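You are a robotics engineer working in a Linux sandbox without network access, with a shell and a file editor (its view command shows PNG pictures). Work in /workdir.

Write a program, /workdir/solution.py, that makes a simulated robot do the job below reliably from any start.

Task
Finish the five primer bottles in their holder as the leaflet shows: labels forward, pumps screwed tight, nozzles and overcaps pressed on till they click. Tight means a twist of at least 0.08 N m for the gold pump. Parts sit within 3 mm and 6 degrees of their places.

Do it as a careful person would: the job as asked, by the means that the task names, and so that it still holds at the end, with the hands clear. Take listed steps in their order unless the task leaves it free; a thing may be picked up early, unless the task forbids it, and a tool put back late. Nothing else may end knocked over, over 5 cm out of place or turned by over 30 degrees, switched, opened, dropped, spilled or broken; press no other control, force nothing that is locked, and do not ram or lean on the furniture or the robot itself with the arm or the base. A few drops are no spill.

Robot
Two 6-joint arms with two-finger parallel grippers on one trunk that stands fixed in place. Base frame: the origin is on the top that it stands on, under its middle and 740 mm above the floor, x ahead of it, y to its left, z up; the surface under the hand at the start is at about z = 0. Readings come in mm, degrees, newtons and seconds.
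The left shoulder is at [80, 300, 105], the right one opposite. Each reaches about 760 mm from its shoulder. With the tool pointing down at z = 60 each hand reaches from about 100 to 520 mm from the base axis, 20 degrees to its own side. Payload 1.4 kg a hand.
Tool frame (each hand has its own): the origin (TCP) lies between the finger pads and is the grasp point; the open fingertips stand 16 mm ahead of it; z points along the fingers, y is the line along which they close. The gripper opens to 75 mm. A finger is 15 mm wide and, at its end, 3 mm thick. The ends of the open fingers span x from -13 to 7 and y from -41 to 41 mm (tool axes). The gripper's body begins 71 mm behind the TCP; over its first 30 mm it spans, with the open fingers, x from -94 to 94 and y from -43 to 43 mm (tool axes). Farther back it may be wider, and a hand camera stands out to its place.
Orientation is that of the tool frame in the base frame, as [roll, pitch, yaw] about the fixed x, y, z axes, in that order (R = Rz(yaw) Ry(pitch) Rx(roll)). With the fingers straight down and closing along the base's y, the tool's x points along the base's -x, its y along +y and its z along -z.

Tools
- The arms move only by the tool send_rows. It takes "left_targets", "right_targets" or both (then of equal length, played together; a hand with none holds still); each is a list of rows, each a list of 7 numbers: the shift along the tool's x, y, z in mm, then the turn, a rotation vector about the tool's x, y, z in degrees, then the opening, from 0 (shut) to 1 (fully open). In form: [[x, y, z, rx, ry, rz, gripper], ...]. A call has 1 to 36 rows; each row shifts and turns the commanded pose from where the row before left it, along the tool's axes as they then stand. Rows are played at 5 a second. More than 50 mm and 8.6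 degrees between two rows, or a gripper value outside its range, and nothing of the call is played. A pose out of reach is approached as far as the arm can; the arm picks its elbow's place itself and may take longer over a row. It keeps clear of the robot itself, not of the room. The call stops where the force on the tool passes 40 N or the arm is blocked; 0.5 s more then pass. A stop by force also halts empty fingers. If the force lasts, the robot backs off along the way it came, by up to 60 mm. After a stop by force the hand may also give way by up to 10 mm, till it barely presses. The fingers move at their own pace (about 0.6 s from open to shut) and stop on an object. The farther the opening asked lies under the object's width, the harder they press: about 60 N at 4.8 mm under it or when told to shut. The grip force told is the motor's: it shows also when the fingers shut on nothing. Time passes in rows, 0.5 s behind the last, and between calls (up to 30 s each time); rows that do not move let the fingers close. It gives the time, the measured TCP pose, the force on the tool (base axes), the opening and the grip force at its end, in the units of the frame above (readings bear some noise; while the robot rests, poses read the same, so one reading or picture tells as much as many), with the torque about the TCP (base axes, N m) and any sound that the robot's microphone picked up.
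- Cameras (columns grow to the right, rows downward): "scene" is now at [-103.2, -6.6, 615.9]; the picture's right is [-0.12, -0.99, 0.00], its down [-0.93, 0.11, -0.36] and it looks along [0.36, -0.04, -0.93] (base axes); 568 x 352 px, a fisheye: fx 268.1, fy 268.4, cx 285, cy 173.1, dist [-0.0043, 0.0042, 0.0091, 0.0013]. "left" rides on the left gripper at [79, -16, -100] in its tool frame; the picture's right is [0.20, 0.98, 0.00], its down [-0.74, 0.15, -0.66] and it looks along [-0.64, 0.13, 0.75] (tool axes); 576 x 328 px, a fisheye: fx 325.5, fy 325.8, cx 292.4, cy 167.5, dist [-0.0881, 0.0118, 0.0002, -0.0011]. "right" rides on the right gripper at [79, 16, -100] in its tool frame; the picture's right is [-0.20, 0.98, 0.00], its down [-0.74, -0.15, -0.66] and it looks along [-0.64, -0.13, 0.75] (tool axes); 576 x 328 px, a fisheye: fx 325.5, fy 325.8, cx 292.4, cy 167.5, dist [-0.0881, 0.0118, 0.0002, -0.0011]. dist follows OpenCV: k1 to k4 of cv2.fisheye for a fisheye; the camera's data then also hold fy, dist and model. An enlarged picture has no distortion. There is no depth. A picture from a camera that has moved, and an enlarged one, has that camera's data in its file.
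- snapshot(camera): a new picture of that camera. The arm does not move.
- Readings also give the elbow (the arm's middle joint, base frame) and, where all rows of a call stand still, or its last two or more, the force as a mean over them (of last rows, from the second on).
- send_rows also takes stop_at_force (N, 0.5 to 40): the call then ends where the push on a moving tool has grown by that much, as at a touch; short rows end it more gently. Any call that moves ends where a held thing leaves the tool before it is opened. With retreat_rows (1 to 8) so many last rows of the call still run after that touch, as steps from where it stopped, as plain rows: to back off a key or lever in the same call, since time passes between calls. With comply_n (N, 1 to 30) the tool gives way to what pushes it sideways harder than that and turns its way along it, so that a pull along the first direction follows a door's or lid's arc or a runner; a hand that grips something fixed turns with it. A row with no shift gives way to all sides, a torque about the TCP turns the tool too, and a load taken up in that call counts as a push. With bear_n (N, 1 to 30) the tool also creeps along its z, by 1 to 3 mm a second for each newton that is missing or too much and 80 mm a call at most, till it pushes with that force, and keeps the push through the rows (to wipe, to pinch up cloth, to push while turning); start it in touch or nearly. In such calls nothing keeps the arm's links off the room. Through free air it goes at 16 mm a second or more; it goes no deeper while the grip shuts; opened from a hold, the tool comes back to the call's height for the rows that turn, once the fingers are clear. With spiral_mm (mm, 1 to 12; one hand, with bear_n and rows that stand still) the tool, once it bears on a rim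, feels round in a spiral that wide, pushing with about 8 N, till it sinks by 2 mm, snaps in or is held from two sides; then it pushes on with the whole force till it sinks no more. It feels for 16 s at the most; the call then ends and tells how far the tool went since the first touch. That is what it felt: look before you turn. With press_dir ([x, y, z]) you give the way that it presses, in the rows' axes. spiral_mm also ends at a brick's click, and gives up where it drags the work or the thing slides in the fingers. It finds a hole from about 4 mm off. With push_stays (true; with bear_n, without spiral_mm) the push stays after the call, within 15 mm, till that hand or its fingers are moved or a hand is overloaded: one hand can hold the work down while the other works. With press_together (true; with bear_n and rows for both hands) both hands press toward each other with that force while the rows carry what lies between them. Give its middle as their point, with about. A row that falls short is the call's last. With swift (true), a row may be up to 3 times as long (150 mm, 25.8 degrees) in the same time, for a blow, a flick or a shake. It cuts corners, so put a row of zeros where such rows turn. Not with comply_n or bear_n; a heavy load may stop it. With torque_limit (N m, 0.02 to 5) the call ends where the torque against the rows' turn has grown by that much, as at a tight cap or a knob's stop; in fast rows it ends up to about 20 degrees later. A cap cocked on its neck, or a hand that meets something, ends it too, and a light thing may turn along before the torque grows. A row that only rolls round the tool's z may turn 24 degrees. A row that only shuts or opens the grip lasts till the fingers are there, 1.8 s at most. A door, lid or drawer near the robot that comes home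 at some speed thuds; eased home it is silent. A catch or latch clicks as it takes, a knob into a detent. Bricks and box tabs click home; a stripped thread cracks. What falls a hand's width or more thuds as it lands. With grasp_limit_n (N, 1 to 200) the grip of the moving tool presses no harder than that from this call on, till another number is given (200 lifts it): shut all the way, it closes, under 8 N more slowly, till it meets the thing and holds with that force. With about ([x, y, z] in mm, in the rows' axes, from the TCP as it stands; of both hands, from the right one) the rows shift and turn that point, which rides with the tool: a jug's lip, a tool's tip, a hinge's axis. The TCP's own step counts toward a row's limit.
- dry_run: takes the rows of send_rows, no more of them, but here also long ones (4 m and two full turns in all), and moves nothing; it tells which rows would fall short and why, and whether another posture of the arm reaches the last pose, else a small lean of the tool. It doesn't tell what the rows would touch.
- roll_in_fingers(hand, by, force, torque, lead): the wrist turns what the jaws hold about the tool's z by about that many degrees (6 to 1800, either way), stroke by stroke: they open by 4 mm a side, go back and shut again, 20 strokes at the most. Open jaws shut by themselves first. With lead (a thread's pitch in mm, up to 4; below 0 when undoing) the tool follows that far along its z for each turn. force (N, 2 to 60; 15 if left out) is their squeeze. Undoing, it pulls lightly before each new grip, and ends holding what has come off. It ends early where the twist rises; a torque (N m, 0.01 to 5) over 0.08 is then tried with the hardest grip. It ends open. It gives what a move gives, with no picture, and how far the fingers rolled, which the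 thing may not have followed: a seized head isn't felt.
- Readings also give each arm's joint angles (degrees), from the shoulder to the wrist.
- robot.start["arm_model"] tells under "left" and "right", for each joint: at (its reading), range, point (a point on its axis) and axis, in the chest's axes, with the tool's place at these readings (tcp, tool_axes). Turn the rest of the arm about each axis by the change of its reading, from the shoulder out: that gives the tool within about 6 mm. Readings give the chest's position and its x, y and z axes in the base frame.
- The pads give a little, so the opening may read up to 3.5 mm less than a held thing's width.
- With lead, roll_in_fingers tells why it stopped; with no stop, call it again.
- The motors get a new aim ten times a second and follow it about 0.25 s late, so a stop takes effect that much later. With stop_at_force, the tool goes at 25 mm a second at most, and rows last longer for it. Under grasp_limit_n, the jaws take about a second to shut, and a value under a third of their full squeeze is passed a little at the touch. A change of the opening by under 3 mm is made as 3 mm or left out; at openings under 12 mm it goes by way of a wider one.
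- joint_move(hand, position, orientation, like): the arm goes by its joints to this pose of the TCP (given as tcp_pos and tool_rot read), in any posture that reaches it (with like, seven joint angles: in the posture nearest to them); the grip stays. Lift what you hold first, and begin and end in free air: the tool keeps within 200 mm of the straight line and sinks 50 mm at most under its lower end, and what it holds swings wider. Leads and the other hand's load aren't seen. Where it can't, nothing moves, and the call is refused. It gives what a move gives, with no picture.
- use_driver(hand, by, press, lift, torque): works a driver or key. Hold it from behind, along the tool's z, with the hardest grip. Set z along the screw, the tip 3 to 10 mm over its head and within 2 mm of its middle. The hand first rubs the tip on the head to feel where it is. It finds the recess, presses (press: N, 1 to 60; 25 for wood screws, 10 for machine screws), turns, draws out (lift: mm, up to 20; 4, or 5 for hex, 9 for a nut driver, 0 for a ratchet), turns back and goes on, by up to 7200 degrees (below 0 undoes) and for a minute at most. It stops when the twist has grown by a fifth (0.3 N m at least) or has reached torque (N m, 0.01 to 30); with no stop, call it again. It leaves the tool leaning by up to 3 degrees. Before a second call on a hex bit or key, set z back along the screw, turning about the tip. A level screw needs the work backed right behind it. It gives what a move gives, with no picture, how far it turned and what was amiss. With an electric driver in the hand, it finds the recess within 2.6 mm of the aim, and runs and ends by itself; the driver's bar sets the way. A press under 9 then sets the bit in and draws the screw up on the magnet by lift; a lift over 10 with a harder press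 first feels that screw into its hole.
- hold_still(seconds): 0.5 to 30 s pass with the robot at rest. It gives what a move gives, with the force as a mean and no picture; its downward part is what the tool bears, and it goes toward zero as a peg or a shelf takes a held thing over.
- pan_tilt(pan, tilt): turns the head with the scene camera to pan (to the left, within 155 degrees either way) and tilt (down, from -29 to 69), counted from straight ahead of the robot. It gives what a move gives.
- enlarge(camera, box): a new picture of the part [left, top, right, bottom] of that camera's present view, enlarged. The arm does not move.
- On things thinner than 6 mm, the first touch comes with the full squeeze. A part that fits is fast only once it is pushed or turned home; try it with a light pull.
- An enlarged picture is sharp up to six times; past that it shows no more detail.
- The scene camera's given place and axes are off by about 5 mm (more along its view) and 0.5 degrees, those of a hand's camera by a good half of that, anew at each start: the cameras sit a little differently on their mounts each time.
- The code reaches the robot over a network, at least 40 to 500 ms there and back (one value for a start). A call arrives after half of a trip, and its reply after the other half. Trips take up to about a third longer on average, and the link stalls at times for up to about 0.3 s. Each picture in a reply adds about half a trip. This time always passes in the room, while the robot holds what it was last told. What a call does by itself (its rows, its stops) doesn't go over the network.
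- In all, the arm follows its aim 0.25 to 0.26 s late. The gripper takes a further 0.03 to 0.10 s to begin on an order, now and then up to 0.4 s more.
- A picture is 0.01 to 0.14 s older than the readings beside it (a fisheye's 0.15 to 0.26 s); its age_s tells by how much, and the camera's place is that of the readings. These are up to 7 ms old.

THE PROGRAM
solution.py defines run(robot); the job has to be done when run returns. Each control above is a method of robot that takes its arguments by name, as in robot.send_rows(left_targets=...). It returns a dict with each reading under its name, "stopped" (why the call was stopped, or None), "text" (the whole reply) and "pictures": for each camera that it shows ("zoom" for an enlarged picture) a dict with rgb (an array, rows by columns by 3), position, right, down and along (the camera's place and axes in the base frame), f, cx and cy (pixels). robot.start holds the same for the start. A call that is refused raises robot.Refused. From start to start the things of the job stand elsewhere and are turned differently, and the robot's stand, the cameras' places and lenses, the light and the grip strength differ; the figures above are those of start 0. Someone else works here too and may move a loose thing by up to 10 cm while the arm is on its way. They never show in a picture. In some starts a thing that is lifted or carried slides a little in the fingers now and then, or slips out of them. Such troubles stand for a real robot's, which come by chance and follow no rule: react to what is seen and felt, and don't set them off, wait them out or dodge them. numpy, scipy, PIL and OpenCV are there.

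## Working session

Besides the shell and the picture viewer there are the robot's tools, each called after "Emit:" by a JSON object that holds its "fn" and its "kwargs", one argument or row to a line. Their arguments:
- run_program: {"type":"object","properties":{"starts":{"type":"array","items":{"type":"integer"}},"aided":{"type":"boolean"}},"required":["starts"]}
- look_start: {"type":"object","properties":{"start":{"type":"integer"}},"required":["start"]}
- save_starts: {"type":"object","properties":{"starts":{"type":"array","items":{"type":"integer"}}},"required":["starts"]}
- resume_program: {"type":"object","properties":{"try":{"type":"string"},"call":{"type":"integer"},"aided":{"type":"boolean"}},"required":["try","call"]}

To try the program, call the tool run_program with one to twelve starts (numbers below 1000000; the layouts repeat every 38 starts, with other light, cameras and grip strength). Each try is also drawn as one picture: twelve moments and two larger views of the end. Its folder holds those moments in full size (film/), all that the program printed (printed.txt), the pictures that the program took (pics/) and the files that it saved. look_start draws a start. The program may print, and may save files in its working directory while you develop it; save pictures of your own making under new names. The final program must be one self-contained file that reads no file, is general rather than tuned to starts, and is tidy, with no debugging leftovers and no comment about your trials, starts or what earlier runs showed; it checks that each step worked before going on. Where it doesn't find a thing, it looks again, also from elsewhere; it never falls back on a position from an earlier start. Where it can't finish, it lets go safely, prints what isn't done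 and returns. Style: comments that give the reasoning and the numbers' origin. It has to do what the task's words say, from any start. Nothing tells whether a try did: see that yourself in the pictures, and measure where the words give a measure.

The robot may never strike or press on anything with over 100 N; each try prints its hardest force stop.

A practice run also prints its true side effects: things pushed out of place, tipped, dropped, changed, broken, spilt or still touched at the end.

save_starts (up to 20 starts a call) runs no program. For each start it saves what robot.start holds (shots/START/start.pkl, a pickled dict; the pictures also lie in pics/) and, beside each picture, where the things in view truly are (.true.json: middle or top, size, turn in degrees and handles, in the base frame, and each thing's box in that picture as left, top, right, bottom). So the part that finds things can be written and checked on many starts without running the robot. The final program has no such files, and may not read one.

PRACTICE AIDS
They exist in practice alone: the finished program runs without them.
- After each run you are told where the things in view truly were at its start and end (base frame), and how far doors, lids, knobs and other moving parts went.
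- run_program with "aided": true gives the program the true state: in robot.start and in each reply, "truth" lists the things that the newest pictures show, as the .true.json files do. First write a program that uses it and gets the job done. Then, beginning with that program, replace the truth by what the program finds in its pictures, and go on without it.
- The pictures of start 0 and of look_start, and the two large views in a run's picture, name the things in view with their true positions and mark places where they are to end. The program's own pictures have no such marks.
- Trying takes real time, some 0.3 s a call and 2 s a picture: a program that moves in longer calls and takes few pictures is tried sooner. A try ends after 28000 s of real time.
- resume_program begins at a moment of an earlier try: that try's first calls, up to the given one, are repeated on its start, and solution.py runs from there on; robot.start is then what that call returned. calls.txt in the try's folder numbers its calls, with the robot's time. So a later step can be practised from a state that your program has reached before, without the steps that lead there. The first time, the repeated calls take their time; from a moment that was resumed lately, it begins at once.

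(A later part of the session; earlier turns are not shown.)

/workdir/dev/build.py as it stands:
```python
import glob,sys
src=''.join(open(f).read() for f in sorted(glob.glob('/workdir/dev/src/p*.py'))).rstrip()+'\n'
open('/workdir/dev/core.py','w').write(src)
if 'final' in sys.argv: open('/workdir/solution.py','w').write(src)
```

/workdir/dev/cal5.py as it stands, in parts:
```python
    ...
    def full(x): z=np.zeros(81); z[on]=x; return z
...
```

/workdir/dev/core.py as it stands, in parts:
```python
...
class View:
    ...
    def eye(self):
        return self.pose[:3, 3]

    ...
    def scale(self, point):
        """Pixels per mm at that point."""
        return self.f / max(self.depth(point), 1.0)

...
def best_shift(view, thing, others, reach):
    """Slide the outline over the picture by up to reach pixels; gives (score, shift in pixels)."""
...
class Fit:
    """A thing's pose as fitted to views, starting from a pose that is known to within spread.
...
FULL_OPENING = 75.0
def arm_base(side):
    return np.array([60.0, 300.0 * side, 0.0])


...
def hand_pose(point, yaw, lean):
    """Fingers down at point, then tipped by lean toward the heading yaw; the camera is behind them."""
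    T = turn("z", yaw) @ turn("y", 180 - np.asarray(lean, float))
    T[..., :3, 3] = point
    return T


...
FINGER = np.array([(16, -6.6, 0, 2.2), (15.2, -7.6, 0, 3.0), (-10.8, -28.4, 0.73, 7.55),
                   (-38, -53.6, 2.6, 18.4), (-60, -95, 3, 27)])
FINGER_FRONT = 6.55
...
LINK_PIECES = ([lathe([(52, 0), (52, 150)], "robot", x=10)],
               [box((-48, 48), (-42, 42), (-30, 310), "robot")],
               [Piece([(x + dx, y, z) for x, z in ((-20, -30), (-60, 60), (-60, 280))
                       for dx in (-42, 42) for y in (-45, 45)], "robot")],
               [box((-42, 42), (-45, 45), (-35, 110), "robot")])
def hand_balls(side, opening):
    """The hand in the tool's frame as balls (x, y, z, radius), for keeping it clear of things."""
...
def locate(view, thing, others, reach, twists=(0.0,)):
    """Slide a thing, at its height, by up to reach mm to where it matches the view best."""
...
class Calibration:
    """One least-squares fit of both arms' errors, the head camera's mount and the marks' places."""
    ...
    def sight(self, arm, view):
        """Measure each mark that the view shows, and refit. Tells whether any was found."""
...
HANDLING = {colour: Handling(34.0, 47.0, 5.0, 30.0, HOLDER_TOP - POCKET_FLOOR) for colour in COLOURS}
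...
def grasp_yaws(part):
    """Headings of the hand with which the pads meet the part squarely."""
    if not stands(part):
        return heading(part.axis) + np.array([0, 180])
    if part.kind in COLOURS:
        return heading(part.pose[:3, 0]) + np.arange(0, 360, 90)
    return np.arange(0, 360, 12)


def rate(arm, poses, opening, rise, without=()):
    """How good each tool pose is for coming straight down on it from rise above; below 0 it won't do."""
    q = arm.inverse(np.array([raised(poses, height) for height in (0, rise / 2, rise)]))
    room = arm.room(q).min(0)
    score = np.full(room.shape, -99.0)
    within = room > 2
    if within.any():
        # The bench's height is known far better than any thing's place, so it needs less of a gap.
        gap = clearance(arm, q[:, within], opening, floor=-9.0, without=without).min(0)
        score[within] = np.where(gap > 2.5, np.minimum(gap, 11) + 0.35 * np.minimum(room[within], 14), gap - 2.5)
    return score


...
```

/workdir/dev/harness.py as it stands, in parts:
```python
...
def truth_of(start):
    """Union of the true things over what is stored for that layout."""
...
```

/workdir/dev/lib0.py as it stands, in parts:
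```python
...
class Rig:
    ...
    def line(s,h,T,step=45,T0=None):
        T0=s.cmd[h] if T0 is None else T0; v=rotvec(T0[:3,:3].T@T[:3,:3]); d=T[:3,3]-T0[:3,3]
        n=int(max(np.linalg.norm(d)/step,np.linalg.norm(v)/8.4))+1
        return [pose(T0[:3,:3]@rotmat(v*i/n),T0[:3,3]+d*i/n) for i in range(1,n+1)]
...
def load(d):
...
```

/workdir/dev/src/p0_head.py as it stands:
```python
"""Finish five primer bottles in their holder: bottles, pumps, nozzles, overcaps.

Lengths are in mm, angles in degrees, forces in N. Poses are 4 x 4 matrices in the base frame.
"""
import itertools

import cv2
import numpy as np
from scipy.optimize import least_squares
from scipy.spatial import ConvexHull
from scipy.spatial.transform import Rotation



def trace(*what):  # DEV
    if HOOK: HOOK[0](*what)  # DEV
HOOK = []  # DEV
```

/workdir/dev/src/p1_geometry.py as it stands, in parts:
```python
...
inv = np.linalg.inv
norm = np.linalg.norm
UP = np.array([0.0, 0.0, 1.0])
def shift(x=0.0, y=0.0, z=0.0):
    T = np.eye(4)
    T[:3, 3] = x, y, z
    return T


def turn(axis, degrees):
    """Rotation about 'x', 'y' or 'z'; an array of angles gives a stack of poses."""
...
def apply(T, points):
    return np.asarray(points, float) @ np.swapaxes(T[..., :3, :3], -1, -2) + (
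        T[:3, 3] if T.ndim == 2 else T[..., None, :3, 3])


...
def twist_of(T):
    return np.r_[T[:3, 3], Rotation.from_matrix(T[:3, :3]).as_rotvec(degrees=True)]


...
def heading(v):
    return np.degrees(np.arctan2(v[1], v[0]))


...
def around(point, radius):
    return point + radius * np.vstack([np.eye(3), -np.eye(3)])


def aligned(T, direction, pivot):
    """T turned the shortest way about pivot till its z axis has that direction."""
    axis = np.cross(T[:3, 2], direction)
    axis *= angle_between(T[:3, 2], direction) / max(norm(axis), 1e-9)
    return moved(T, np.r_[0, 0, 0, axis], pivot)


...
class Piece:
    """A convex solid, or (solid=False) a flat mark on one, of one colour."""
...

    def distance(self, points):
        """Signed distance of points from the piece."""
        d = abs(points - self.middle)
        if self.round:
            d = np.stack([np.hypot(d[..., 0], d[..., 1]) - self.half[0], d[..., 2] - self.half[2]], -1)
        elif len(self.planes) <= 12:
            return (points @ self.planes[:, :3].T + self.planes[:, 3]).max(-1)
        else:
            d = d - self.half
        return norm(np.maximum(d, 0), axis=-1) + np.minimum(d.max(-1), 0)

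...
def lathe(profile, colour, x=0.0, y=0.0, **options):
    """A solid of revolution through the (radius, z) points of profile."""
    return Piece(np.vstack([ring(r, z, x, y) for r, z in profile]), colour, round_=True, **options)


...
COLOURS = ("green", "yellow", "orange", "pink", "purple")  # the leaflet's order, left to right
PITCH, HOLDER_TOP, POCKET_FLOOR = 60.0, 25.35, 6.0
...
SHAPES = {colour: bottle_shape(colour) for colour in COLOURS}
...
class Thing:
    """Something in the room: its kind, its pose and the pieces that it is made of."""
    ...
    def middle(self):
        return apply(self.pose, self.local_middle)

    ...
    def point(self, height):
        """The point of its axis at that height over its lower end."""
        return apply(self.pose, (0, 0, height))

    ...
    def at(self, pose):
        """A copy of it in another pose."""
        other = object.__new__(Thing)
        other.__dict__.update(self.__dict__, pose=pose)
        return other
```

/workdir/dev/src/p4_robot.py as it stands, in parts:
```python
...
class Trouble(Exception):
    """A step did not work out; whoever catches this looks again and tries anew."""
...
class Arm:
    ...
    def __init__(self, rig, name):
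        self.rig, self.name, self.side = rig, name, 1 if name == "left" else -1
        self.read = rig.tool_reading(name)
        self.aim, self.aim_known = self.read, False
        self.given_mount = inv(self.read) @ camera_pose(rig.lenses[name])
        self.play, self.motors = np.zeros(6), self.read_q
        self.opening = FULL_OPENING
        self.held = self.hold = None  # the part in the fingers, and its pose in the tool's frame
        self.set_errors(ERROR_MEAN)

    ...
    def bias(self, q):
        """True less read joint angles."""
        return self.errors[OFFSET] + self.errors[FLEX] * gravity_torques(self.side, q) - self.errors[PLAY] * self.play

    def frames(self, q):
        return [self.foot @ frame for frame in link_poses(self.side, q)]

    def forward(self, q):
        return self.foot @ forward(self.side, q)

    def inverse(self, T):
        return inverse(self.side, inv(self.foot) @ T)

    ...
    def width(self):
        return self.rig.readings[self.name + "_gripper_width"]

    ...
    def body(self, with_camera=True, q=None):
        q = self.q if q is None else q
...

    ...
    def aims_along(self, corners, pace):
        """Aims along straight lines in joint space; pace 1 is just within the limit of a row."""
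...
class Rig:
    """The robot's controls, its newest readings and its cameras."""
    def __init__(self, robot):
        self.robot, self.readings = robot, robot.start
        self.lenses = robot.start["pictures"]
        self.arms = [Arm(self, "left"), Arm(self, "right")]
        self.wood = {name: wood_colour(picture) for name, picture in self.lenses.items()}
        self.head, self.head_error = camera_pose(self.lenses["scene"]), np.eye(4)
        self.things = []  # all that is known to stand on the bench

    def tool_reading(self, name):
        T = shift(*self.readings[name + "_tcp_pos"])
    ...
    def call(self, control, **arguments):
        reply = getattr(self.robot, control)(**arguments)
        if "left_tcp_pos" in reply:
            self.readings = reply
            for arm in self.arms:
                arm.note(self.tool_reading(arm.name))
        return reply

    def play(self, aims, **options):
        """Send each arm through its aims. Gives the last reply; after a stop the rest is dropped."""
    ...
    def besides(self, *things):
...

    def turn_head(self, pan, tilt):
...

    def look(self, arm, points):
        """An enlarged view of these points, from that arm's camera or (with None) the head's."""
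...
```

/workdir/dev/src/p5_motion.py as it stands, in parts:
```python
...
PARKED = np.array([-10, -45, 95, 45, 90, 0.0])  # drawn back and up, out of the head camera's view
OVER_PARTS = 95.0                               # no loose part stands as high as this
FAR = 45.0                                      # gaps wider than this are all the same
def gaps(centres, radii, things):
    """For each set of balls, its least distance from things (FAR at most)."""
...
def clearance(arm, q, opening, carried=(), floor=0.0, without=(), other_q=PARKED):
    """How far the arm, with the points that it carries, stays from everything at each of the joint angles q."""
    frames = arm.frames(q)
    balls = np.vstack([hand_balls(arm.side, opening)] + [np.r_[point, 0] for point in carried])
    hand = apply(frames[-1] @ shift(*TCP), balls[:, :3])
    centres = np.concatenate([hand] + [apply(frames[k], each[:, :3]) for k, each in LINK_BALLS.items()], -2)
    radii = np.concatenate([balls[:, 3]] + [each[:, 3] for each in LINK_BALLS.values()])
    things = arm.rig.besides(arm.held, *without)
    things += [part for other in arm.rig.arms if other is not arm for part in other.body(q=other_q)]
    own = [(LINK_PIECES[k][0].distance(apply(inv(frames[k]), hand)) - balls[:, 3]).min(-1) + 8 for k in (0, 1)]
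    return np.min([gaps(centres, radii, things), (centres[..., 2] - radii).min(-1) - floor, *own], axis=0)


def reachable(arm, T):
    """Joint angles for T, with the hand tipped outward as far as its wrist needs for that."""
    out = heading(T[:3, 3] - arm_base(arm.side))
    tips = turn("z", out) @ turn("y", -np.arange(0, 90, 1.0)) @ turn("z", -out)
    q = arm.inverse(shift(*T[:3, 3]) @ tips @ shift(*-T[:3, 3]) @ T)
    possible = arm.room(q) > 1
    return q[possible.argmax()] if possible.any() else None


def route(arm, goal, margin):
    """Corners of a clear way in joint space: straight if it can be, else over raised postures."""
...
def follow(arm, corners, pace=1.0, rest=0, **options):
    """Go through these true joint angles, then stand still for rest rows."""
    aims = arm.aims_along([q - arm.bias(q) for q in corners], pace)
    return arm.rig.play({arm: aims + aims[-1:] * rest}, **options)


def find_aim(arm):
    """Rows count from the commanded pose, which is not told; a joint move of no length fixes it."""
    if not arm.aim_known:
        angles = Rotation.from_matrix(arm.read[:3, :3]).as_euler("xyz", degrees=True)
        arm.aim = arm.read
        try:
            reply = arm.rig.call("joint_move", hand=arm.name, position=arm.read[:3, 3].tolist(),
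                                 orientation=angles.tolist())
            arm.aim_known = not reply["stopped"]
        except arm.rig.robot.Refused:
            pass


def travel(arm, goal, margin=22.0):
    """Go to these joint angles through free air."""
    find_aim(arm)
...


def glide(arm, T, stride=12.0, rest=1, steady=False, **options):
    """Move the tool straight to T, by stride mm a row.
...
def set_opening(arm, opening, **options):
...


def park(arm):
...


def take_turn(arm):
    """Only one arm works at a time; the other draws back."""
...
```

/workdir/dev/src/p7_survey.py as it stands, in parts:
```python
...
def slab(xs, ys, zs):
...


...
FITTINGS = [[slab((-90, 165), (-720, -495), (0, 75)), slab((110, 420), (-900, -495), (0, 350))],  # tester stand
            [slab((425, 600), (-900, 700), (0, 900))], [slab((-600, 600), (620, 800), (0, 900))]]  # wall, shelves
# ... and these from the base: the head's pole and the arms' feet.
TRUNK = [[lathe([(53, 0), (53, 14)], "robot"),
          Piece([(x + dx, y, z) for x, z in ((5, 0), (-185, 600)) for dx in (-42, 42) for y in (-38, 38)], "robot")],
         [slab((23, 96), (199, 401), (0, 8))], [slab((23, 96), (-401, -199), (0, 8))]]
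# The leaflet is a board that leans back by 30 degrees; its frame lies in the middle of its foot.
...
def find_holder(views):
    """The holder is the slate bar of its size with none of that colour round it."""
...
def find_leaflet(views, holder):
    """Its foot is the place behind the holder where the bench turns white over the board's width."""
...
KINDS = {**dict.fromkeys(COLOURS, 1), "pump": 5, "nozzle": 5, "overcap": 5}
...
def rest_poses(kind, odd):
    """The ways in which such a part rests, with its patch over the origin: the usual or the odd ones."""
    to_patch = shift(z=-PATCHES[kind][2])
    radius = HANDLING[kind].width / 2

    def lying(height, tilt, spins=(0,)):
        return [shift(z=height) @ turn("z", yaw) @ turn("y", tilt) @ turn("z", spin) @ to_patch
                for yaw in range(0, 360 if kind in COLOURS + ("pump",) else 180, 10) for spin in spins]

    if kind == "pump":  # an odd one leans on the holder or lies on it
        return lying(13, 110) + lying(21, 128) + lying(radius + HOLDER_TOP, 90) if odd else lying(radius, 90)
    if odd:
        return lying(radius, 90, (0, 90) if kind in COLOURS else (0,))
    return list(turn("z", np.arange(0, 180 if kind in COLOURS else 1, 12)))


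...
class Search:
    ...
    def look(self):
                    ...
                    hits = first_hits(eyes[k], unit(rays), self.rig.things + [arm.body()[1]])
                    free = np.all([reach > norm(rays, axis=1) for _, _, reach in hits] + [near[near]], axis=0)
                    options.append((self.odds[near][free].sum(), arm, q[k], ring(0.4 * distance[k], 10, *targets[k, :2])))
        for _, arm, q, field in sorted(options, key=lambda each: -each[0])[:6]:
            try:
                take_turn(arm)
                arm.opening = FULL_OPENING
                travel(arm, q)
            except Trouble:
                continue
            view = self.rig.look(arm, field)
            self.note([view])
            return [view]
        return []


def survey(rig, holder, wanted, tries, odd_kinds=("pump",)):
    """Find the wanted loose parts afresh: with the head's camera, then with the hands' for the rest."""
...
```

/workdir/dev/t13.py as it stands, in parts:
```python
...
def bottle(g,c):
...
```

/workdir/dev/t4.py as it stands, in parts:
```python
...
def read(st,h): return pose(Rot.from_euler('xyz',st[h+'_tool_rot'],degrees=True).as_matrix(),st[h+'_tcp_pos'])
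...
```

```bash
cd /workdir/dev; cp -r src src_ctx3; cat > src/p8_grasps.py <<'EOF'


# ======================================================================================
# Choosing how to take a part and where to put it
# ======================================================================================

class Grip:
    """One way of holding a kind of part."""

    def __init__(self, width, height, depth, squeeze):
        self.width = width      # across the place where it is held
        self.height = height    # of that place over the part's lower end
        self.depth = depth      # of that place along the tool's z; the fingertips end at 16
        self.squeeze = squeeze  # the pads' friction is about 0.7, so they pass on 1.4 times this
        self.opening = width + 13


# A part is fitted with its first grip; a pump whose collar is hemmed in can be moved by its body.
GRIPS = {colour: [Grip(34.0, 47.0, 5.0, 30.0)] for colour in COLOURS}
GRIPS["pump"] = [Grip(25.0, 61.0, 8.5, 30.0), Grip(9.2, 43.0, 11.0, 20.0)]
GRIPS["nozzle"] = [Grip(15.9, 8.0, 10.0, 25.0)]
GRIPS["overcap"] = [Grip(25.4, 19.0, 8.0, 20.0)]
# How far each part goes straight down from where it first meets what takes it.
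STROKES = {**dict.fromkeys(COLOURS, HOLDER_TOP - POCKET_FLOOR), "pump": 60.1, "nozzle": 8.2, "overcap": 22.8}
LEANS = np.array([0, 8, -8, 16, -16, 23, -23, 29, -29, 35, -35])

# To take part with that arm, grip and hand's yaw and lean, and to bring it to the pose goal.
Move = collections.namedtuple("Move", "score arm part grip yaw lean goal")


def raised(T, height):
    return shift(z=height) @ T


def stands(part):
    return abs(part.axis[2]) > 0.8


def grasp_at(part, grip, yaw, lean):
    """The tool's pose for taking the part, drawn back as far as the fingertips need over what it rests on."""
    T = hand_pose(part.point(grip.height), yaw, lean) @ shift(z=-grip.depth)
    lowest = apply(T, [(FINGER_FRONT, 0, 16), (FINGER[1, 1], 0, 15.2)])[..., 2].min(-1)
    ground = part.corners()[:, 2].min()
    T[..., 2, 3] += np.maximum((2.2 if ground < 4 else ground + 3.2) - lowest, 0)
    return T


def grasp_yaws(part):
    """Headings of the hand with which the pads meet the part squarely."""
    if not stands(part):
        return heading(part.axis) + np.array([0, 180])
    if part.kind in COLOURS:
        return heading(part.pose[:3, 0]) + np.arange(0, 360, 90)
    return np.arange(0, 360, 12)


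def rate(arm, poses, opening, rise, without=(), carried=()):
    """How good each tool pose is for coming straight down on it from rise above; below 0 it won't do."""
    q = arm.inverse(np.array([raised(poses, height) for height in (0, rise / 2, rise)]))
    room = arm.room(q).min(0)
    score = np.full(room.shape, -99.0)
    within = room > 2
    if within.any():
        # The bench's height is known far better than any thing's place, so it needs less of a gap.
        gap = clearance(arm, q[:, within], opening, carried, floor=-9.0, without=without).min(0)
        score[within] = np.where(gap > 2.5, np.minimum(gap, 11) + 0.35 * np.minimum(room[within], 14), gap - 2.5)
    return score


def grasps(arm, part, grip, without=()):
    """The arm's possible grasps of the part, grouped by how the part then sits in the fingers.

    Gives a list of (hold, [(score, yaw, lean), ...]).
    """
    yaws, leans = (each.ravel() for each in np.meshgrid(grasp_yaws(part), LEANS))
    poses = grasp_at(part, grip, yaws, leans)
    scores = rate(arm, poses, grip.opening, 30, [part, *without])
    balls = hand_balls(arm.side, grip.opening)
    scores[gaps(apply(poses, balls[:, :3]), balls[:, 3], [part]) < 3] = -99
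    period = 360 if not stands(part) else 180 if part.kind in COLOURS else 1
    groups = {}
    for k in np.flatnonzero(scores > 0):
        group = groups.setdefault((leans[k], round(yaws[k] - yaws[0]) % period), (inv(poses[k]) @ part.pose, []))
        group[1].append((scores[k] - 0.06 * abs(leans[k]), yaws[k], leans[k]))
    return list(groups.values())


def seatings(arm, kind, hold, seat, without):
    """The poses that are as good as seat for such a part, and the score of bringing it there, held so."""
    goals = seat @ turn("z", np.arange(0, 360, 180 if kind in COLOURS else 10))
    return goals, rate(arm, goals @ inv(hold), GRIPS[kind][0].width + 8, STROKES[kind] + 10, without)


def direct_moves(arms, part, seat, without):
    """All moves that bring the part to its seat in one go."""
    moves, grip = [], GRIPS[part.kind][0]
    for arm in arms:
        for hold, ways in grasps(arm, part, grip, without[1:]):
            placing = seatings(arm, part.kind, hold, seat, [part, *without])[1].max()
            moves += [Move(score + placing, arm, part, grip, yaw, lean, seat) for score, yaw, lean in ways if placing > 0]
    return moves


def free_spots(rig, part):
    """A few roomy places on the bench that both arms reach."""
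    cells = np.array([(x, y, 12.0) for x in range(150, 451, 15) for y in range(-270, 271, 15)])
    room = np.min([thing.distance(cells) for thing in rig.besides(part)], axis=0)
    worth, spots = np.minimum(room, 65) - 0.07 * norm(cells[:, :2] - (230, 0), axis=1), []
    while len(spots) < 6:
        spots.append(cells[worth.argmax()])
        worth[norm(cells - spots[-1], axis=1) < 55] = -np.inf
    return np.array(spots)


def rests(arm, part, grip, hold, spots):
    """Poses in which the arm can put the part, held so, down at one of these spots: (score, pose)."""
    upright = np.degrees(np.arctan2(-hold[0, 2], -hold[2, 2]))  # the hand's lean at which it stands
    points = apply(hold @ inv(part.pose), part.corners()[::3])
    yaws, found = np.tile(np.arange(0, 360, 20), len(spots)), []
    for tilt in (90, -90) if part.kind == "pump" else (0, 90, -90):
        wanted = (upright + tilt + 180) % 360 - 180
        # Near the bench the hand cannot lean far; a part that is let go 20 degrees short topples the rest.
        for lean in {wanted, np.clip(wanted, -35, 35)} if abs(wanted) < 58 else ():
            poses = hand_pose(np.zeros(3), yaws, np.full(len(yaws), lean))
            poses[:, :2, 3] = np.repeat(spots, 18, axis=0)[:, :2] - apply(poses @ hold, [part.local_middle])[:, 0, :2]
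            poses[:, 2, 3] = -apply(poses[0], points)[:, 2].min()
            scores = rate(arm, poses, grip.opening, 30, [part], points)
            penalty = 0.3 * abs(wanted - lean) + 4 * (tilt != 0 and part.kind != "pump")
            found += [(scores[k] - penalty, poses[k] @ hold) for k in np.flatnonzero(scores > 0)]
    return found


def relay_moves(arms, part):
    """All moves that put the part down at a free spot, from where it may be easier to take."""
    moves, spots = [], free_spots(arms[0].rig, part)
    for grip in GRIPS[part.kind]:
        for arm in arms:
            for hold, ways in grasps(arm, part, grip):
                score, yaw, lean = max(ways)
                moves += [Move(score + placing, arm, part, grip, yaw, lean, pose)
                          for placing, pose in rests(arm, part, grip, hold, spots)]
        if moves:
            break
    return moves


def come_to_rest(part, pose):
    """The part as it will stand or lie once it is let go in that pose."""
    axis = pose[:3, 2] * ((0, 0, 1) if pose[2, 2] > 0.8 else (1, 1, 0))
    resting = part.at(aligned(pose, axis, apply(pose, part.local_middle)))
    return resting.at(raised(resting.pose, -resting.corners()[:, 2].min()))
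EOF
cat > src/p9_handling.py <<'EOF'


# ======================================================================================
# Taking a part and putting it down
# ======================================================================================

def look_at(arm, point, radius=62.0):
    """A close view; a field of this size is still sharp, yet does not resolve the glossy rims."""
    return arm.rig.look(arm, around(point, radius))


def measure(view, thing, others, reach, spread, twists=(0.0,), pivot=None):
    """A thing's pose in a view, if it lies within reach mm of where it was thought to be."""
    start = locate(view, thing, others, reach, twists)
    fit = Fit([view], thing, others, spread, reach=6, pivot=pivot, start=start)
    trace("measure", view, thing, fit, others)
    if fit.score < 0.55 or fit.seen < (0.25 if thing.kind in KINDS else 0.1):
        raise Trouble(f"the {thing.kind} is not where it should be")
    return fit.pose


def inspect(arm, part, reach):
    """Measure a loose part anew with the hand's camera. The bench fixes its height and tilt."""
    view = look_at(arm, part.middle, 62 + reach)
    twists = (0, -7, 7) if part.kind in COLOURS or not stands(part) else (0,)
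    on_bench = part.corners()[:, 2].min() < 4 and not 0.1 < abs(part.axis[2]) < 0.99
    rest = (0.7, 0.4, 0.4) if on_bench else (3, 4, 4)
    part.pose = measure(view, part, arm.rig.besides(part), reach, (reach, reach, *rest, 8), twists)


def measure_hold(arm, view, spread):
    """Measure how the held part sits. The pads centre it and keep it square to them."""
    part = arm.held
    pivot = part.point(arm.grip.height)
    others = arm.rig.besides(part)
    pixels = best_shift(view, part, others, 2 * max(spread[:3]) * view.scale(pivot))[1]
    start = shift(*view.pose[:3, :2] @ pixels / view.scale(pivot)) @ part.pose
    fit = Fit([view], part, others, spread, reach=7, axes=arm.pose[:3, :3], pivot=pivot, start=start)
    trace("hold", view, part, fit, others)
    if fit.score < 0.55:
        raise Trouble(f"the {part.kind} is not in the fingers as it should be")
    part.pose, arm.hold = fit.pose, inv(arm.pose) @ fit.pose


def holds(arm, grip):
    """The pads give a little, so the opening reads up to 3.5 mm less than the part's width."""
    return grip.width - 4.5 < arm.width < grip.width + 1.5


def way_is_open(move):
    """Whether the arm can get to the grasp; its controller keeps it farther from the robot than need be."""
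    arm, grasp = move.arm, grasp_at(move.part, move.grip, move.yaw, move.lean)
    take_turn(arm)
    find_aim(arm)
    arm.opening = move.grip.opening
    try:
        corners = [*route(arm, reachable(arm, raised(grasp, 60)), 22.0), arm.inverse(grasp)]
    except Trouble:
        return False
    aims = arm.aims_along([q - arm.bias(q) for q in corners], 1.0)
    aims = [arm.aim] + aims[::-(len(aims) // 36 + 1)][::-1]
    rows = [[*map(float, twist_of(inv(a) @ b)), arm.opening / FULL_OPENING] for a, b in zip(aims, aims[1:])]
    return "fall short" not in arm.rig.call("dry_run", **{arm.name + "_targets": rows})["text"]


def grasp(move):
    """Shut the fingers on the part, after two looks on the way down to it."""
    arm, part, grip = move.arm, move.part, move.grip

    def pose():
        yaw = min(grasp_yaws(part), key=lambda each: abs((each - move.yaw + 180) % 360 - 180))
        return grasp_at(part, grip, yaw, move.lean)

    arm.opening = grip.opening
    travel(arm, reachable(arm, raised(pose(), 60)))
    inspect(arm, part, 12.0)
    if rate(arm, pose()[None], grip.opening, 16, [part])[0] < -1.5:
        raise Trouble(f"there is no room for the fingers at the {part.kind}")
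    glide(arm, raised(pose(), 16))
    inspect(arm, part, 4.0)
    glide(arm, pose(), stride=5, stop_at_force=14)
    settle(arm, pose(), 0.8)
    set_opening(arm, 0.0, grasp_limit_n=grip.squeeze)
    trace("gripped", arm)
    if not holds(arm, grip):
        raise Trouble(f"the fingers did not get hold of the {part.kind}")
    hold = inv(arm.pose) @ part.pose
    hold[1, 3] -= apply(hold, (0, 0, grip.height))[1]
    arm.held, arm.grip, arm.hold = part, grip, aligned(hold, hold[:3, 2] * (1, 0, 1), apply(hold, (0, 0, grip.height)))


def pick(move):
    grasp(move)
    rise(move.arm, 30)
    measure_hold(move.arm, look_at(move.arm, move.part.middle), (1.5, 0.3, 0.8, 0.7, 3, 2))


def let_go(arm, height):
    """Open a little and draw back straight up."""
    opening, arm.held = min(arm.width + 10, FULL_OPENING), None
    set_opening(arm, opening)
    rise(arm, height)


def put_down(arm, pose):
    """Put the held part on the bench in that pose."""
    part = arm.held
    travel(arm, reachable(arm, raised(pose @ inv(arm.hold), 40)))
    measure_hold(arm, look_at(arm, part.middle), (1, 0.3, 1.5, 0.7, 3, 1))
    T = pose @ inv(arm.hold)
    glide(arm, raised(T, 5), stride=8)
    settle(arm, raised(T, 5), 1.5)
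    glide(arm, raised(T, -1.5), stride=3, steady=True)
    let_go(arm, 35)
    part.pose = come_to_rest(part, part.pose).pose


# ======================================================================================
# Fitting the parts
# ======================================================================================

# The height of each part's lower end over the bottle's, once it is home; measured in pictures.
SEATS = {"pump": 9.2, "nozzle": 87.0, "overcap": 78.2}
PUMP_LOOSE, THREAD_PITCH = 15.7, 3.2  # an unscrewed pump rests on the thread, two turns higher


def stack_pieces(colour, count):
    """What shows of a bottle and the parts on it; count is 1 for the bare bottle."""
    body, neck, mouth, *labels = SHAPES[colour]
    collar, step, stem, _, _, nozzle, overcap = (
        piece.raised(height) for kind, height in SEATS.items() for piece in SHAPES[kind])
    return [body, *labels] + ([neck, mouth], [collar, step, stem], [collar, step, nozzle], [collar, overcap])[count - 1]


def carry_over(arm, base, seat):
    """Carry the held part to just above its seat on base. Gives the seat, turned as suits the arm best."""
    part = arm.held
    goals, scores = seatings(arm, part.kind, arm.hold, seat, [part, base] if base.kind != "holder" else [part])
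    if scores.max() < -1.5:
        raise Trouble(f"the {part.kind} cannot be fitted as it is held")
    seat = goals[scores.argmax()]
    travel(arm, reachable(arm, raised(seat @ inv(arm.hold), STROKES[part.kind] + 22)), margin=15.0)
    return seat


def line_up(arm, base, seat):
    """Bring the held part just over where it meets base. Gives the tool's pose that seats it.

    Both are measured in one picture, so that what is left of the arm's errors drops out.
    """
    part, stroke = arm.held, STROKES[arm.held.kind]
    entry = apply(seat, (0, 0, stroke))
    glide(arm, raised(seat @ inv(arm.hold), stroke + 10))
    view = look_at(arm, (entry + part.middle) / 2, 55 + part.radius * 0.8)
    measure_hold(arm, view, (1, 0.3, 1.5, 0.7, 3, 1))
    pose = measure(view, base, arm.rig.besides(base), 4, (2, 2, 1, 0.3, 0.3, 0.7), pivot=entry)
    T = pose @ inv(base.pose) @ seat @ inv(arm.hold)
    glide(arm, raised(T, stroke + 4), stride=6)
    settle(arm, raised(T, stroke + 4), 1.0 if part.kind == "pump" else 0.6, point=arm.hold[:3, 3])
    return T


def height_left(arm, T):
    """How far the held part is from where the tool's pose T would put it."""
    return (arm.pose @ arm.hold)[2, 3] - (T @ arm.hold)[2, 3]


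def insert(arm, base, seat):
    """Lower the held bottle or pump into base till it rests there, and let go."""
    part, seat = arm.held, carry_over(arm, base, seat)
    for _ in range(4):
        T = line_up(arm, base, seat)
        if part.kind == "pump":  # the thin tube finds its way; the body has only 2 mm of play
            glide(arm, raised(T, 28), stride=6, steady=True)
            settle(arm, raised(T, 28), 1.0, point=apply(arm.hold, (0, 0, 45)))
        glide(arm, raised(T, -6), stride=4, steady=True)  # the arm is soft: 6 mm too far is about 4 N
        trace("inserted", height_left(arm, T))
        if height_left(arm, T) < 3.5:
            relax(arm)
            let_go(arm, 30)
            part.pose = seat
            return
        relax(arm)
    raise Trouble(f"the {part.kind} does not go in")


def push_till_snap(arm, T):
    """Push the held part down toward the tool's pose T. Tells whether it was heard to snap home."""
    snaps, lead = arm.rig.snaps, inverse(arm.side, arm.aim) - arm.read_q
    # It snaps at 10 to 13 N, and the arm gives by 1 to 3 mm for each newton.
    heights = np.r_[np.arange(height_left(arm, T), 0, -3.0), np.arange(0, -75, -4.0)]
    for some in np.array_split(heights, len(heights) // 3):
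        path = arm.inverse(np.array([raised(T, height) for height in some]))
        reply = arm.rig.play({arm: [forward(arm.side, q - arm.bias(q) + lead) for q in path]})
        force, left = reply[arm.name + "_ft_force"][2], height_left(arm, T)
        trace("push", some[-1], left, force, arm.rig.snaps - snaps)
        stuck = left - some[-1] > 18 and left > 5  # it stands on a rim
        if arm.rig.snaps > snaps or reply["stopped"] or force > 24 or stuck or left < -6:
            break
    relax(arm)
    return arm.rig.snaps > snaps


def press_on(arm, base, seat):
    """Press the held nozzle or overcap onto base till it snaps, and let go."""
    part, seat = arm.held, carry_over(arm, base, seat)
    for _ in range(3):
        T = line_up(arm, base, seat)
        snapped = push_till_snap(arm, T)
        if snapped or height_left(arm, T) < 4:  # drawn back now, it would take the bottle along
            let_go(arm, 25)
            part.pose = seat
            if snapped:
                return
            break
    raise Trouble(f"the {part.kind} did not snap on")


def seated_pose(arm, part, base):
    """Look at a part that was just let go; gives its pose in base's frame."""
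    view = look_at(arm, part.point(GRIPS[part.kind][0].height), 75)
    pivot = part.point(GRIPS[part.kind][0].height)
    pose = measure(view, base, arm.rig.besides(base), 4, (2, 2, 1, 0.3, 0.3, 0.7), pivot=pivot)
    others = arm.rig.besides(part, base) + [base.at(pose)]
    part = part.at(pose @ inv(base.pose) @ part.pose)
    return inv(pose) @ measure(view, part, others, 4, (0.7, 0.7, 5, 2, 2, 3), pivot=pivot)


class Screwing:
    """Screws a pump down from above, stroke by stroke.

    The fingers stand 44 mm off the wrist's axis, so the whole arm has to go round with them.
    """

    FINGERTIPS = 67.0  # over the bottle's lower end: on the collar, loose or tight, and clear of the shoulder
    OPENING = 37.0

    def __init__(self, rig, stack, pump):
        self.rig, self.stack, self.pump = rig, stack, pump
        self.point = stack.point(self.FINGERTIPS)
        yaws, runs = np.arange(0, 360, 5), []
        for arm in rig.arms:
            scores = rate(arm, self.pose(yaws), self.OPENING, 6, [stack, pump])
            for first, count in itertools.product(range(len(yaws)), range(7, 42, 2)):
                worst = scores[first - np.arange(count)].min()
                if worst > 0:
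                    at_hand = abs(arm.read_q - PARKED).max() > 12
                    runs.append((count + 2 * min(worst, 9) + 6 * at_hand, arm, yaws[first], 5 * (count - 1)))
        if not runs:
            raise Trouble("no hand has room to turn the pump")
        _, self.arm, self.first, self.span = max(runs, key=lambda run: run[0])

    def pose(self, yaw):
        return hand_pose(self.point, yaw, 0 * np.asarray(yaw)) @ shift(z=-16)

    def turned(self):
        """How far the hand is, clockwise, from where a stroke begins."""
        return (self.first - heading(-self.arm.pose[:3, 0]) + 60) % 360 - 60

    def swing(self, to, sink=0.0, rest=0, **options):
        arm = self.arm
        angles = np.linspace(self.turned(), to, int(abs(to - self.turned()) / 7.5) + 2)[1:]
        path = arm.inverse(np.array([raised(self.pose(self.first - angle), -sink * (1 + angle / 360 * THREAD_PITCH / 2))
                                     for angle in angles]))
        aims = [forward(arm.side, q - arm.bias(q)) for q in path]
        return self.rig.play({arm: aims + aims[-1:] * rest}, **options)

    def run(self):
        arm, stack = self.arm, self.stack
        take_turn(arm)
        arm.opening = self.OPENING
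        travel(arm, reachable(arm, raised(self.pose(self.first), 45)), margin=15.0)
        view = look_at(arm, stack.point(60), 70)
        seen = measure(view, stack, self.rig.besides(stack), 4, (2, 2, 1, 0.3, 0.3, 0.7), pivot=self.point)
        self.point = apply(seen, (0, 0, self.FINGERTIPS))
        glide(arm, self.pose(self.first), stride=6)
        # The twist passes 0.08 N m some 30 degrees before a hard stop. A stop at 0.3 N m is well
        # above the wrist's friction, and counts once a fresh grip meets it again at once.
        total, stops = 0.0, 0
        while stops < 2:
            if total > 1400:
                raise Trouble("the pump does not get tight")
            settle(arm, self.pose(self.first), 0.9)
            set_opening(arm, 0.0, grasp_limit_n=35.0)
            if not holds(arm, GRIPS["pump"][0]):
                raise Trouble("the fingers did not get hold of the pump's collar")
            stopped = self.swing(self.span, sink=2.0, torque_limit=0.3)["stopped"]
            trace("stroke", self.turned(), stopped)
            if stopped and "torque" not in stopped:
                raise Trouble("the hand was stopped while it turned the pump")
            stops = 0 if not stopped else stops + 1 if self.turned() < 30 else 1
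            total += max(self.turned(), 60)
            set_opening(arm, self.OPENING)
            find_aim(arm)
            if stops < 2 and self.swing(0.0, rest=1)["stopped"]:
                raise Trouble("the hand was stopped on its way back round the pump")
        rise(arm, 35)
        self.pump.pose = stack.pose @ shift(z=SEATS["pump"])
        height = seated_pose(arm, self.pump, stack)[2, 3]
        trace("tight", height)
        if height > SEATS["pump"] + 2.5:
            raise Trouble("the pump is stuck before it is down")
EOF
cat > src/pa_job.py <<'EOF'


# ======================================================================================
# The job
# ======================================================================================

STEPS = ("bottle", "pump", "nozzle", "overcap")  # the leaflet's order: all five of each in turn


class Job:
    def __init__(self, robot):
        self.rig = Rig(robot)
        self.holder = None
        self.counts = [0] * 5     # how many parts are home at each pocket, from the left
        self.stacks = [None] * 5  # each bottle with these parts, as one thing
        self.setbacks = 0         # since the last part went home
        self.dice = np.random.default_rng(3)

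    # ---- what is where

    def kind_for(self, pocket):
        return STEPS[self.counts[pocket]] if self.counts[pocket] else COLOURS[pocket]

    def open_pockets(self):
        return [k for k, count in enumerate(self.counts) if count == min(self.counts)]

    def base(self, pocket):
        return self.stacks[pocket] or self.holder

    def seat(self, pocket):
        """Where the pocket's next part is to be let go."""
        floor = self.holder.pose @ shift(0, PITCH * (2 - pocket), POCKET_FLOOR)
        return raised(floor, {**SEATS, "pump": PUMP_LOOSE}.get(self.kind_for(pocket), 0.0))

    def loose(self, *kinds):
        """The loose parts of these kinds (or of all), from the left."""
        parts = [thing for thing in self.rig.things if thing.kind in (kinds or KINDS)]
        return sorted(parts, key=lambda part: -part.middle[1])

    def record(self, pocket, part):
        """The part is home, and from now on one with its bottle."""
        pose = self.stacks[pocket].pose if self.counts[pocket] else self.seat(pocket)
        self.counts[pocket] += 1
        stack = Thing("stack", pose, stack_pieces(COLOURS[pocket], self.counts[pocket]))
        self.rig.things = self.rig.besides(part, self.stacks[pocket]) + [stack]
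        self.stacks[pocket], self.setbacks = stack, 0

    def prepare(self):
        """Find the fixed things, and calibrate both arms and all cameras on them."""
        rig = self.rig
        rig.play({arm: arm.aims_along([PARKED], 1.0) for arm in rig.arms})
        rig.turn_head(0, 58)
        view = rig.look(None, slab((200, 400), (-430, 530), (0,)).corners)
        self.holder = holder = find_holder([view])
        holder.pose = Fit([view], holder, [], (10, 10, 0.01, 0.01, 0.01, 3), reach=8).pose
        rack = Thing("rack", holder.pose @ shift(60, -240))
        rig.things = [holder, rack, *(Thing("robot", np.eye(4), pieces) for pieces in TRUNK),
                      *(Thing("other", holder.pose, pieces) for pieces in FITTINGS)]
        calibration = Calibration(rig, [holder, rack])
        for pan in (30, 0, -30):
            rig.turn_head(pan, 58)
            calibration.sight(None, rig.look(None, np.vstack([holder.corners(), rack.corners()])))
        rig.things.append(find_leaflet([view], holder))
        for arm in rig.arms:
            calibration.run(arm)
            park(arm)

    def take_stock(self, first=False):
        """Forget where the loose parts were, and find them afresh."""
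        self.rig.things = self.rig.besides(*self.loose())
        wanted = collections.Counter(kind for pocket, colour in enumerate(COLOURS)
                                     for kind in (colour, *STEPS[1:])[self.counts[pocket]:])
        survey(self.rig, self.holder, wanted, 8, ("pump",) if first else tuple(KINDS))
        trace("stock", self)

    # ---- choosing the next move

    def best(self, moves):
        """The best of these moves that the arm can make, or None. After setbacks, others get their turn."""
        moves = sorted(moves, key=lambda move: -move.score + self.setbacks * self.dice.normal()
                       + 1.5 * (abs(move.arm.read_q - PARKED).max() < 12))
        return next((move for move in moves[:40] if way_is_open(move)), None)

    def direct(self, part, pocket, without=()):
        return direct_moves(self.rig.arms, part, self.seat(pocket), [self.stacks[pocket], *without])

    def relay(self, part, pockets):
        """A move that brings the part to where it can be fitted from, if that can be had."""
        moves, verdicts, good = sorted(relay_moves(self.rig.arms, part), key=lambda move: -move.score), {}, []
        for move in moves:
            resting = come_to_rest(part, move.goal)
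            way = resting.pose[:2, 0 if stands(resting) else 2] * (part.kind in COLOURS or not stands(resting))
            key = (*np.round(resting.middle / 30), *np.round(way * 2))
            if key not in verdicts and len(verdicts) < 30 and len(good) < 10:
                verdicts[key] = max((each.score for pocket in pockets[:1]
                                     for each in self.direct(resting, pocket, [part])), default=0)
            if verdicts.get(key):
                good.append(move._replace(score=move.score + verdicts[key]))
        return self.best(good) or self.best(moves)

    def next_move(self):
        """Gives a move and its pocket; that is None if the part is only to be put elsewhere."""
        for part in self.loose():
            if self.holder.pieces[0].distance(apply(inv(self.holder.pose), part.corners() * (1, 1, 0) + 5 * UP)).min() < -1:
                move = self.relay(part, [])
                if move:
                    return move, None
        pockets = self.open_pockets()
        # Parts from the left go to pockets on the left, so that mostly one arm reaches both.
        pairs = sorted((abs(rank - order) * (part.kind not in COLOURS), order, rank, part, pocket)
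                       for order, pocket in enumerate(pockets)
                       for rank, part in enumerate(self.loose(self.kind_for(pocket))))
        for *_, part, pocket in pairs:
            move = self.best(self.direct(part, pocket))
            if move:
                return move, pocket
        for part in dict.fromkeys(pair[3] for pair in pairs):
            move = self.relay(part, [pair[4] for pair in pairs if pair[3] is part])
            if move:
                return move, None
        raise Trouble(f"no {STEPS[min(self.counts)]} can be taken")

    # ---- doing it

    def step(self):
        move, pocket = self.next_move()
        trace("move", self, move, pocket)
        arm, part = move.arm, move.part
        pick(move)
        if pocket is None:
            put_down(arm, move.goal)
            return
        base = self.base(pocket)
        if part.kind in COLOURS:
            insert(arm, base, move.goal)
            off = twist_of(inv(part.pose) @ base.pose @ seated_pose(arm, part, base))
            trace("seated", off)
            if norm(off[:3]) > 3 or norm(off[3:]) > 5:
                raise Trouble(f"the {part.kind} bottle does not sit in its pocket")
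        elif part.kind == "pump":
            insert(arm, base, move.goal)
            Screwing(self.rig, base, part).run()
        else:
            press_on(arm, base, move.goal)
        self.record(pocket, part)

    def free_hands(self):
        """Put down what a hand still holds, and draw both arms back."""
        for arm in self.rig.arms:
            if abs(arm.read_q - PARKED).max() > 12:
                relax(arm)
                if arm.held and holds(arm, arm.grip):
                    rise(arm, max(OVER_PARTS + 20 - arm.held.corners()[:, 2].min(), 0))
                    spots = free_spots(self.rig, arm.held)
                    put_down(arm, max(rests(arm, arm.held, arm.grip, arm.hold, spots), key=lambda each: each[0])[1])
                else:
                    let_go(arm, max(OVER_PARTS + 20 - arm.pose[2, 3], 10))
                park(arm)

    def run(self):
        self.prepare()
        self.take_stock(first=True)
        while min(self.counts) < len(STEPS) and self.setbacks < 3:
            try:
                self.step()
            except Trouble as trouble:
                print(f"Trying again: {trouble}.")
                trace("trouble", self, trouble)
                self.setbacks += 1
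                self.free_hands()
                self.take_stock()
        self.free_hands()
        print(self.counts)


def run(robot):
    Job(robot).run()
EOF
python - <<'EOF'
def sub(f,*pairs):
    f='/workdir/dev/src/'+f; s=open(f).read()
    for a,b in zip(pairs[::2],pairs[1::2]):
        assert s.count(a)==1,(f,a,s.count(a)); s=s.replace(a,b)
    open(f,'w').write(s)
sub('p0_head.py','import itertools','import collections\nimport itertools')
sub('p1_geometry.py','''    def distance(self, points):
        """Signed distance of points from the piece."""''','''    def raised(self, height):
        return Piece(self.corners + height * UP, self.colour, self.solid, self.round, self.traced)

    def distance(self, points):
        """Signed distance of points from the piece."""''')
sub('p4_robot.py','''        self.held = self.hold = None  # the part in the fingers, and its pose in the tool's frame''',
'''        self.held = self.grip = self.hold = None  # the part in the fingers, how, and its pose in the tool's frame''',
'''        self.things = []  # all that is known to stand on the bench
''','''        self.things = []  # all that is known to stand on the bench
        self.snaps = 0    # how many have been heard
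''',
'''        reply = getattr(self.robot, control)(**arguments)
''','''        try:
            reply = getattr(self.robot, control)(**arguments)
        except self.robot.Refused as refusal:
            for arm in self.arms:
                arm.aim, arm.aim_known = arm.read, False
            raise Trouble(f"{control} was refused: {refusal}") from None
        self.snaps += any(line.startswith("heard") and "snap" in line for line in reply["text"].splitlines())
''')
sub('p5_motion.py','''        except arm.rig.robot.Refused:
            pass''','''        except Trouble:
            pass''',
'''    things = arm.rig.besides(arm.held, *without)
    things += [part for other in arm.rig.arms if other is not arm for part in other.body(q=other_q)]
    own = [(LINK_PIECES[k][0].distance(apply(inv(frames[k]), hand)) - balls[:, 3]).min(-1) + 8 for k in (0, 1)]
    return np.min([gaps(centres, radii, things), (centres[..., 2] - radii).min(-1) - floor, *own], axis=0)''',
'''    things = arm.rig.besides(arm.held, *without)
    things += [part for other in arm.rig.arms if other is not arm for part in other.body(q=other_q)]
    robot = [(LINK_PIECES[k][0].distance(apply(inv(frames[k]), hand)) - balls[:, 3]).min(-1) for k in (0, 1)]
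    robot.append(gaps(centres, radii, [thing for thing in things if thing.kind == "pole"]))
    # The controller stops the arm up to 30 mm from the robot itself, so such gaps are worth less.
    robot = np.min(robot, axis=0)
    robot = np.interp(robot, (-40, 0, 30, FAR), (-40, 0, 11, FAR))
    return np.min([gaps(centres, radii, things), (centres[..., 2] - radii).min(-1) - floor, robot], axis=0)''',
'''    return q[possible.argmax()] if possible.any() else None
''','''    if not possible.any():
        raise Trouble(f"the {arm.name} arm does not reach there")
    return q[possible.argmax()]
''',
'''    return arm.rig.play({arm: aims + aims[-1:] * rest}, **options)


def settle''','''    if arm.rig.play({arm: aims + aims[-1:] * rest}, **options)["stopped"]:
        raise Trouble(f"the {arm.name} hand was stopped")


def relax(arm):
    """Take back whatever the arm presses with."""
    find_aim(arm)
    follow(arm, [arm.q], rest=1)


def rise(arm, height):
    """Go straight up; the hand tips outward if its wrist needs that."""
    path = [reachable(arm, raised(arm.pose, part)) for part in np.linspace(0, height, int(height / 12) + 2)[1:]]
    if follow(arm, path, rest=1)["stopped"]:
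        raise Trouble(f"the {arm.name} hand was stopped on its way up")


def settle''')
sub('p7_survey.py','''# ... and these from the base: the head's pole and the arms' feet.
TRUNK = [[lathe([(53, 0), (53, 14)], "robot"),
          Piece([(x + dx, y, z) for x, z in ((5, 0), (-185, 600)) for dx in (-42, 42) for y in (-38, 38)], "robot")],
         [slab((23, 96), (199, 401), (0, 8))], [slab((23, 96), (-401, -199), (0, 8))]]''','''# ... and these from the base: the head's pole and the arms' feet.
SHAPES["pole"] = [lathe([(53, 0), (53, 14)], "robot"),
                  Piece([(x + dx, y, z) for x, z in ((5, 0), (-185, 600)) for dx in (-42, 42) for y in (-38, 38)], "robot")]
SHAPES["foot"] = [slab((-37, 36), (-101, 101), (0, 8))]''',
'radius = HANDLING[kind].width / 2','radius = SHAPES[kind][0].half[0]')
sub('pa_job.py','''*(Thing("robot", np.eye(4), pieces) for pieces in TRUNK),''','''Thing("pole", np.eye(4)), *(Thing("foot", shift(*arm_base(side))) for side in (1, -1)),''')
EOF
python build.py; python -c "import core"
cat > sub.py <<'EOF'
def sub(f,*pairs):
    f='/workdir/dev/src/'+f; s=open(f).read()
    for a,b in zip(pairs[::2],pairs[1::2]):
        assert s.count(a)==1,(f,a,s.count(a)); s=s.replace(a,b)
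    open(f,'w').write(s)
EOF
```

```text
(no output)
```

```bash
cd /workdir/dev; cat old.py; cat t24.py; python -c "
from harness import *
import json,glob
print(json.load(open(glob.glob('/workdir/shots/3/pics/*scene*.true.json')[0])).keys())
print(truth_of(3)[0]); print([t for t in truth_of(3) if 'pump' in t['name']][0])"
```

```text
"""Views of the early survey runs."""
from exp_cal import *
import lib0
RUNS={**{s:f'../runs/005_start{s}' for s in range(6)},**{s:f'../runs/008_start{s}' for s in (6,7,8,9,10,11,13,15,17,18)}}
def old_views(s):
    P=lib0.load(RUNS[s]); wood=wood_colour(P[0]); V=[]
    for p in P:
        if not p['zoom']: continue
        parts=[]
        for name,side in(('left',1),('right',-1)):
            q=np.delete(p['state'][name+'_joint angles'],2)
            parts+=[Thing('robot',forward(side,q),hand_pieces(75)+CAMERA_PIECES[side])]+[Thing('robot',f,x) for f,x in zip(link_poses(side,q),LINK_PIECES)]
        V.append(View(p,camera_pose(p),wood,parts))
    return V
from old import *
from dbg import *
import sys
for s in map(int,sys.argv[1:]):
    t0=time.time(); V=old_views(s); H=find_holder(V); v=max(V,key=lambda v:len(Outline(v,H,[]).pixels)); H.pose=Fit([v],H,[],[10,10,.01,.01,.01,3],reach=8).pose
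    K=Thing('rack',H.pose@shift(60.5,-240.3)); K.pose=Fit(V,K,[],[5,5,.01,.01,.01,1],reach=8).pose
    known=[H,K,find_leaflet(V,H)]+[Thing('robot',np.eye(4),p) for p in TRUNK]+[Thing('other',H.pose,p) for p in FITTINGS]; T=truth_parts(s); M=[]; HOOK[:]=[lambda w,p:M.append(p)]
    P=find_parts(V,{k:n+1 for k,n in KINDS.items()},known); near=lambda p,L:any(p.kind==t.kind and norm(p.middle-t.middle)<16 for t in L); f=lambda p:f'{p.kind[:3]}({p.middle[0]:.0f},{p.middle[1]:.0f})'
    extra=find_parts(V,{'pump':5-sum(p.kind=='pump' for p in P)},known+P,odd=True); P+=extra
    rej=sorted([m for m in M if not near(m,P)],key=lambda m:-m.quality)[:2]
    print(s,f'{time.time()-t0:.0f}s',len(P),[k for k,n in KINDS.items() if sum(p.kind==k for p in P)>n],'low',[f'{f(p)}{p.quality:.2f}' for p in P if p.quality<.72],'miss',[f(t) for t in T if not near(t,P)],'rej',[f'{f(p)}{p.quality:.2f}' for p in rej],'odd',[(f(p),p.axis[2].round(2),round(p.quality,2)) for p in extra],flush=True)
    mont([wire(overlay(v,P,known+P),v,known[2:3]) for v in V],3,f'../pics/d{s}.png')
dict_keys(['time_s', 'things'])
{'name': 'green primer bottle', 'centre': [353.0, 171.0, 38.0], 'size': [34.0, 34.0, 76.0], 'yaw': -96.0, 'tilt': 0, 'foot_top_z': [0.0, 76.0], 'box': [215, 186, 232, 205]}
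{'name': 'gold pump', 'centre': [111.0, -159.0, 12.0], 'size': [25.0, 25.0, 86.0], 'yaw': -149.0, 'tilt': 89, 'foot_top_z': [-4.0, 28.0], 'box': [337, 267, 363, 290]}
```

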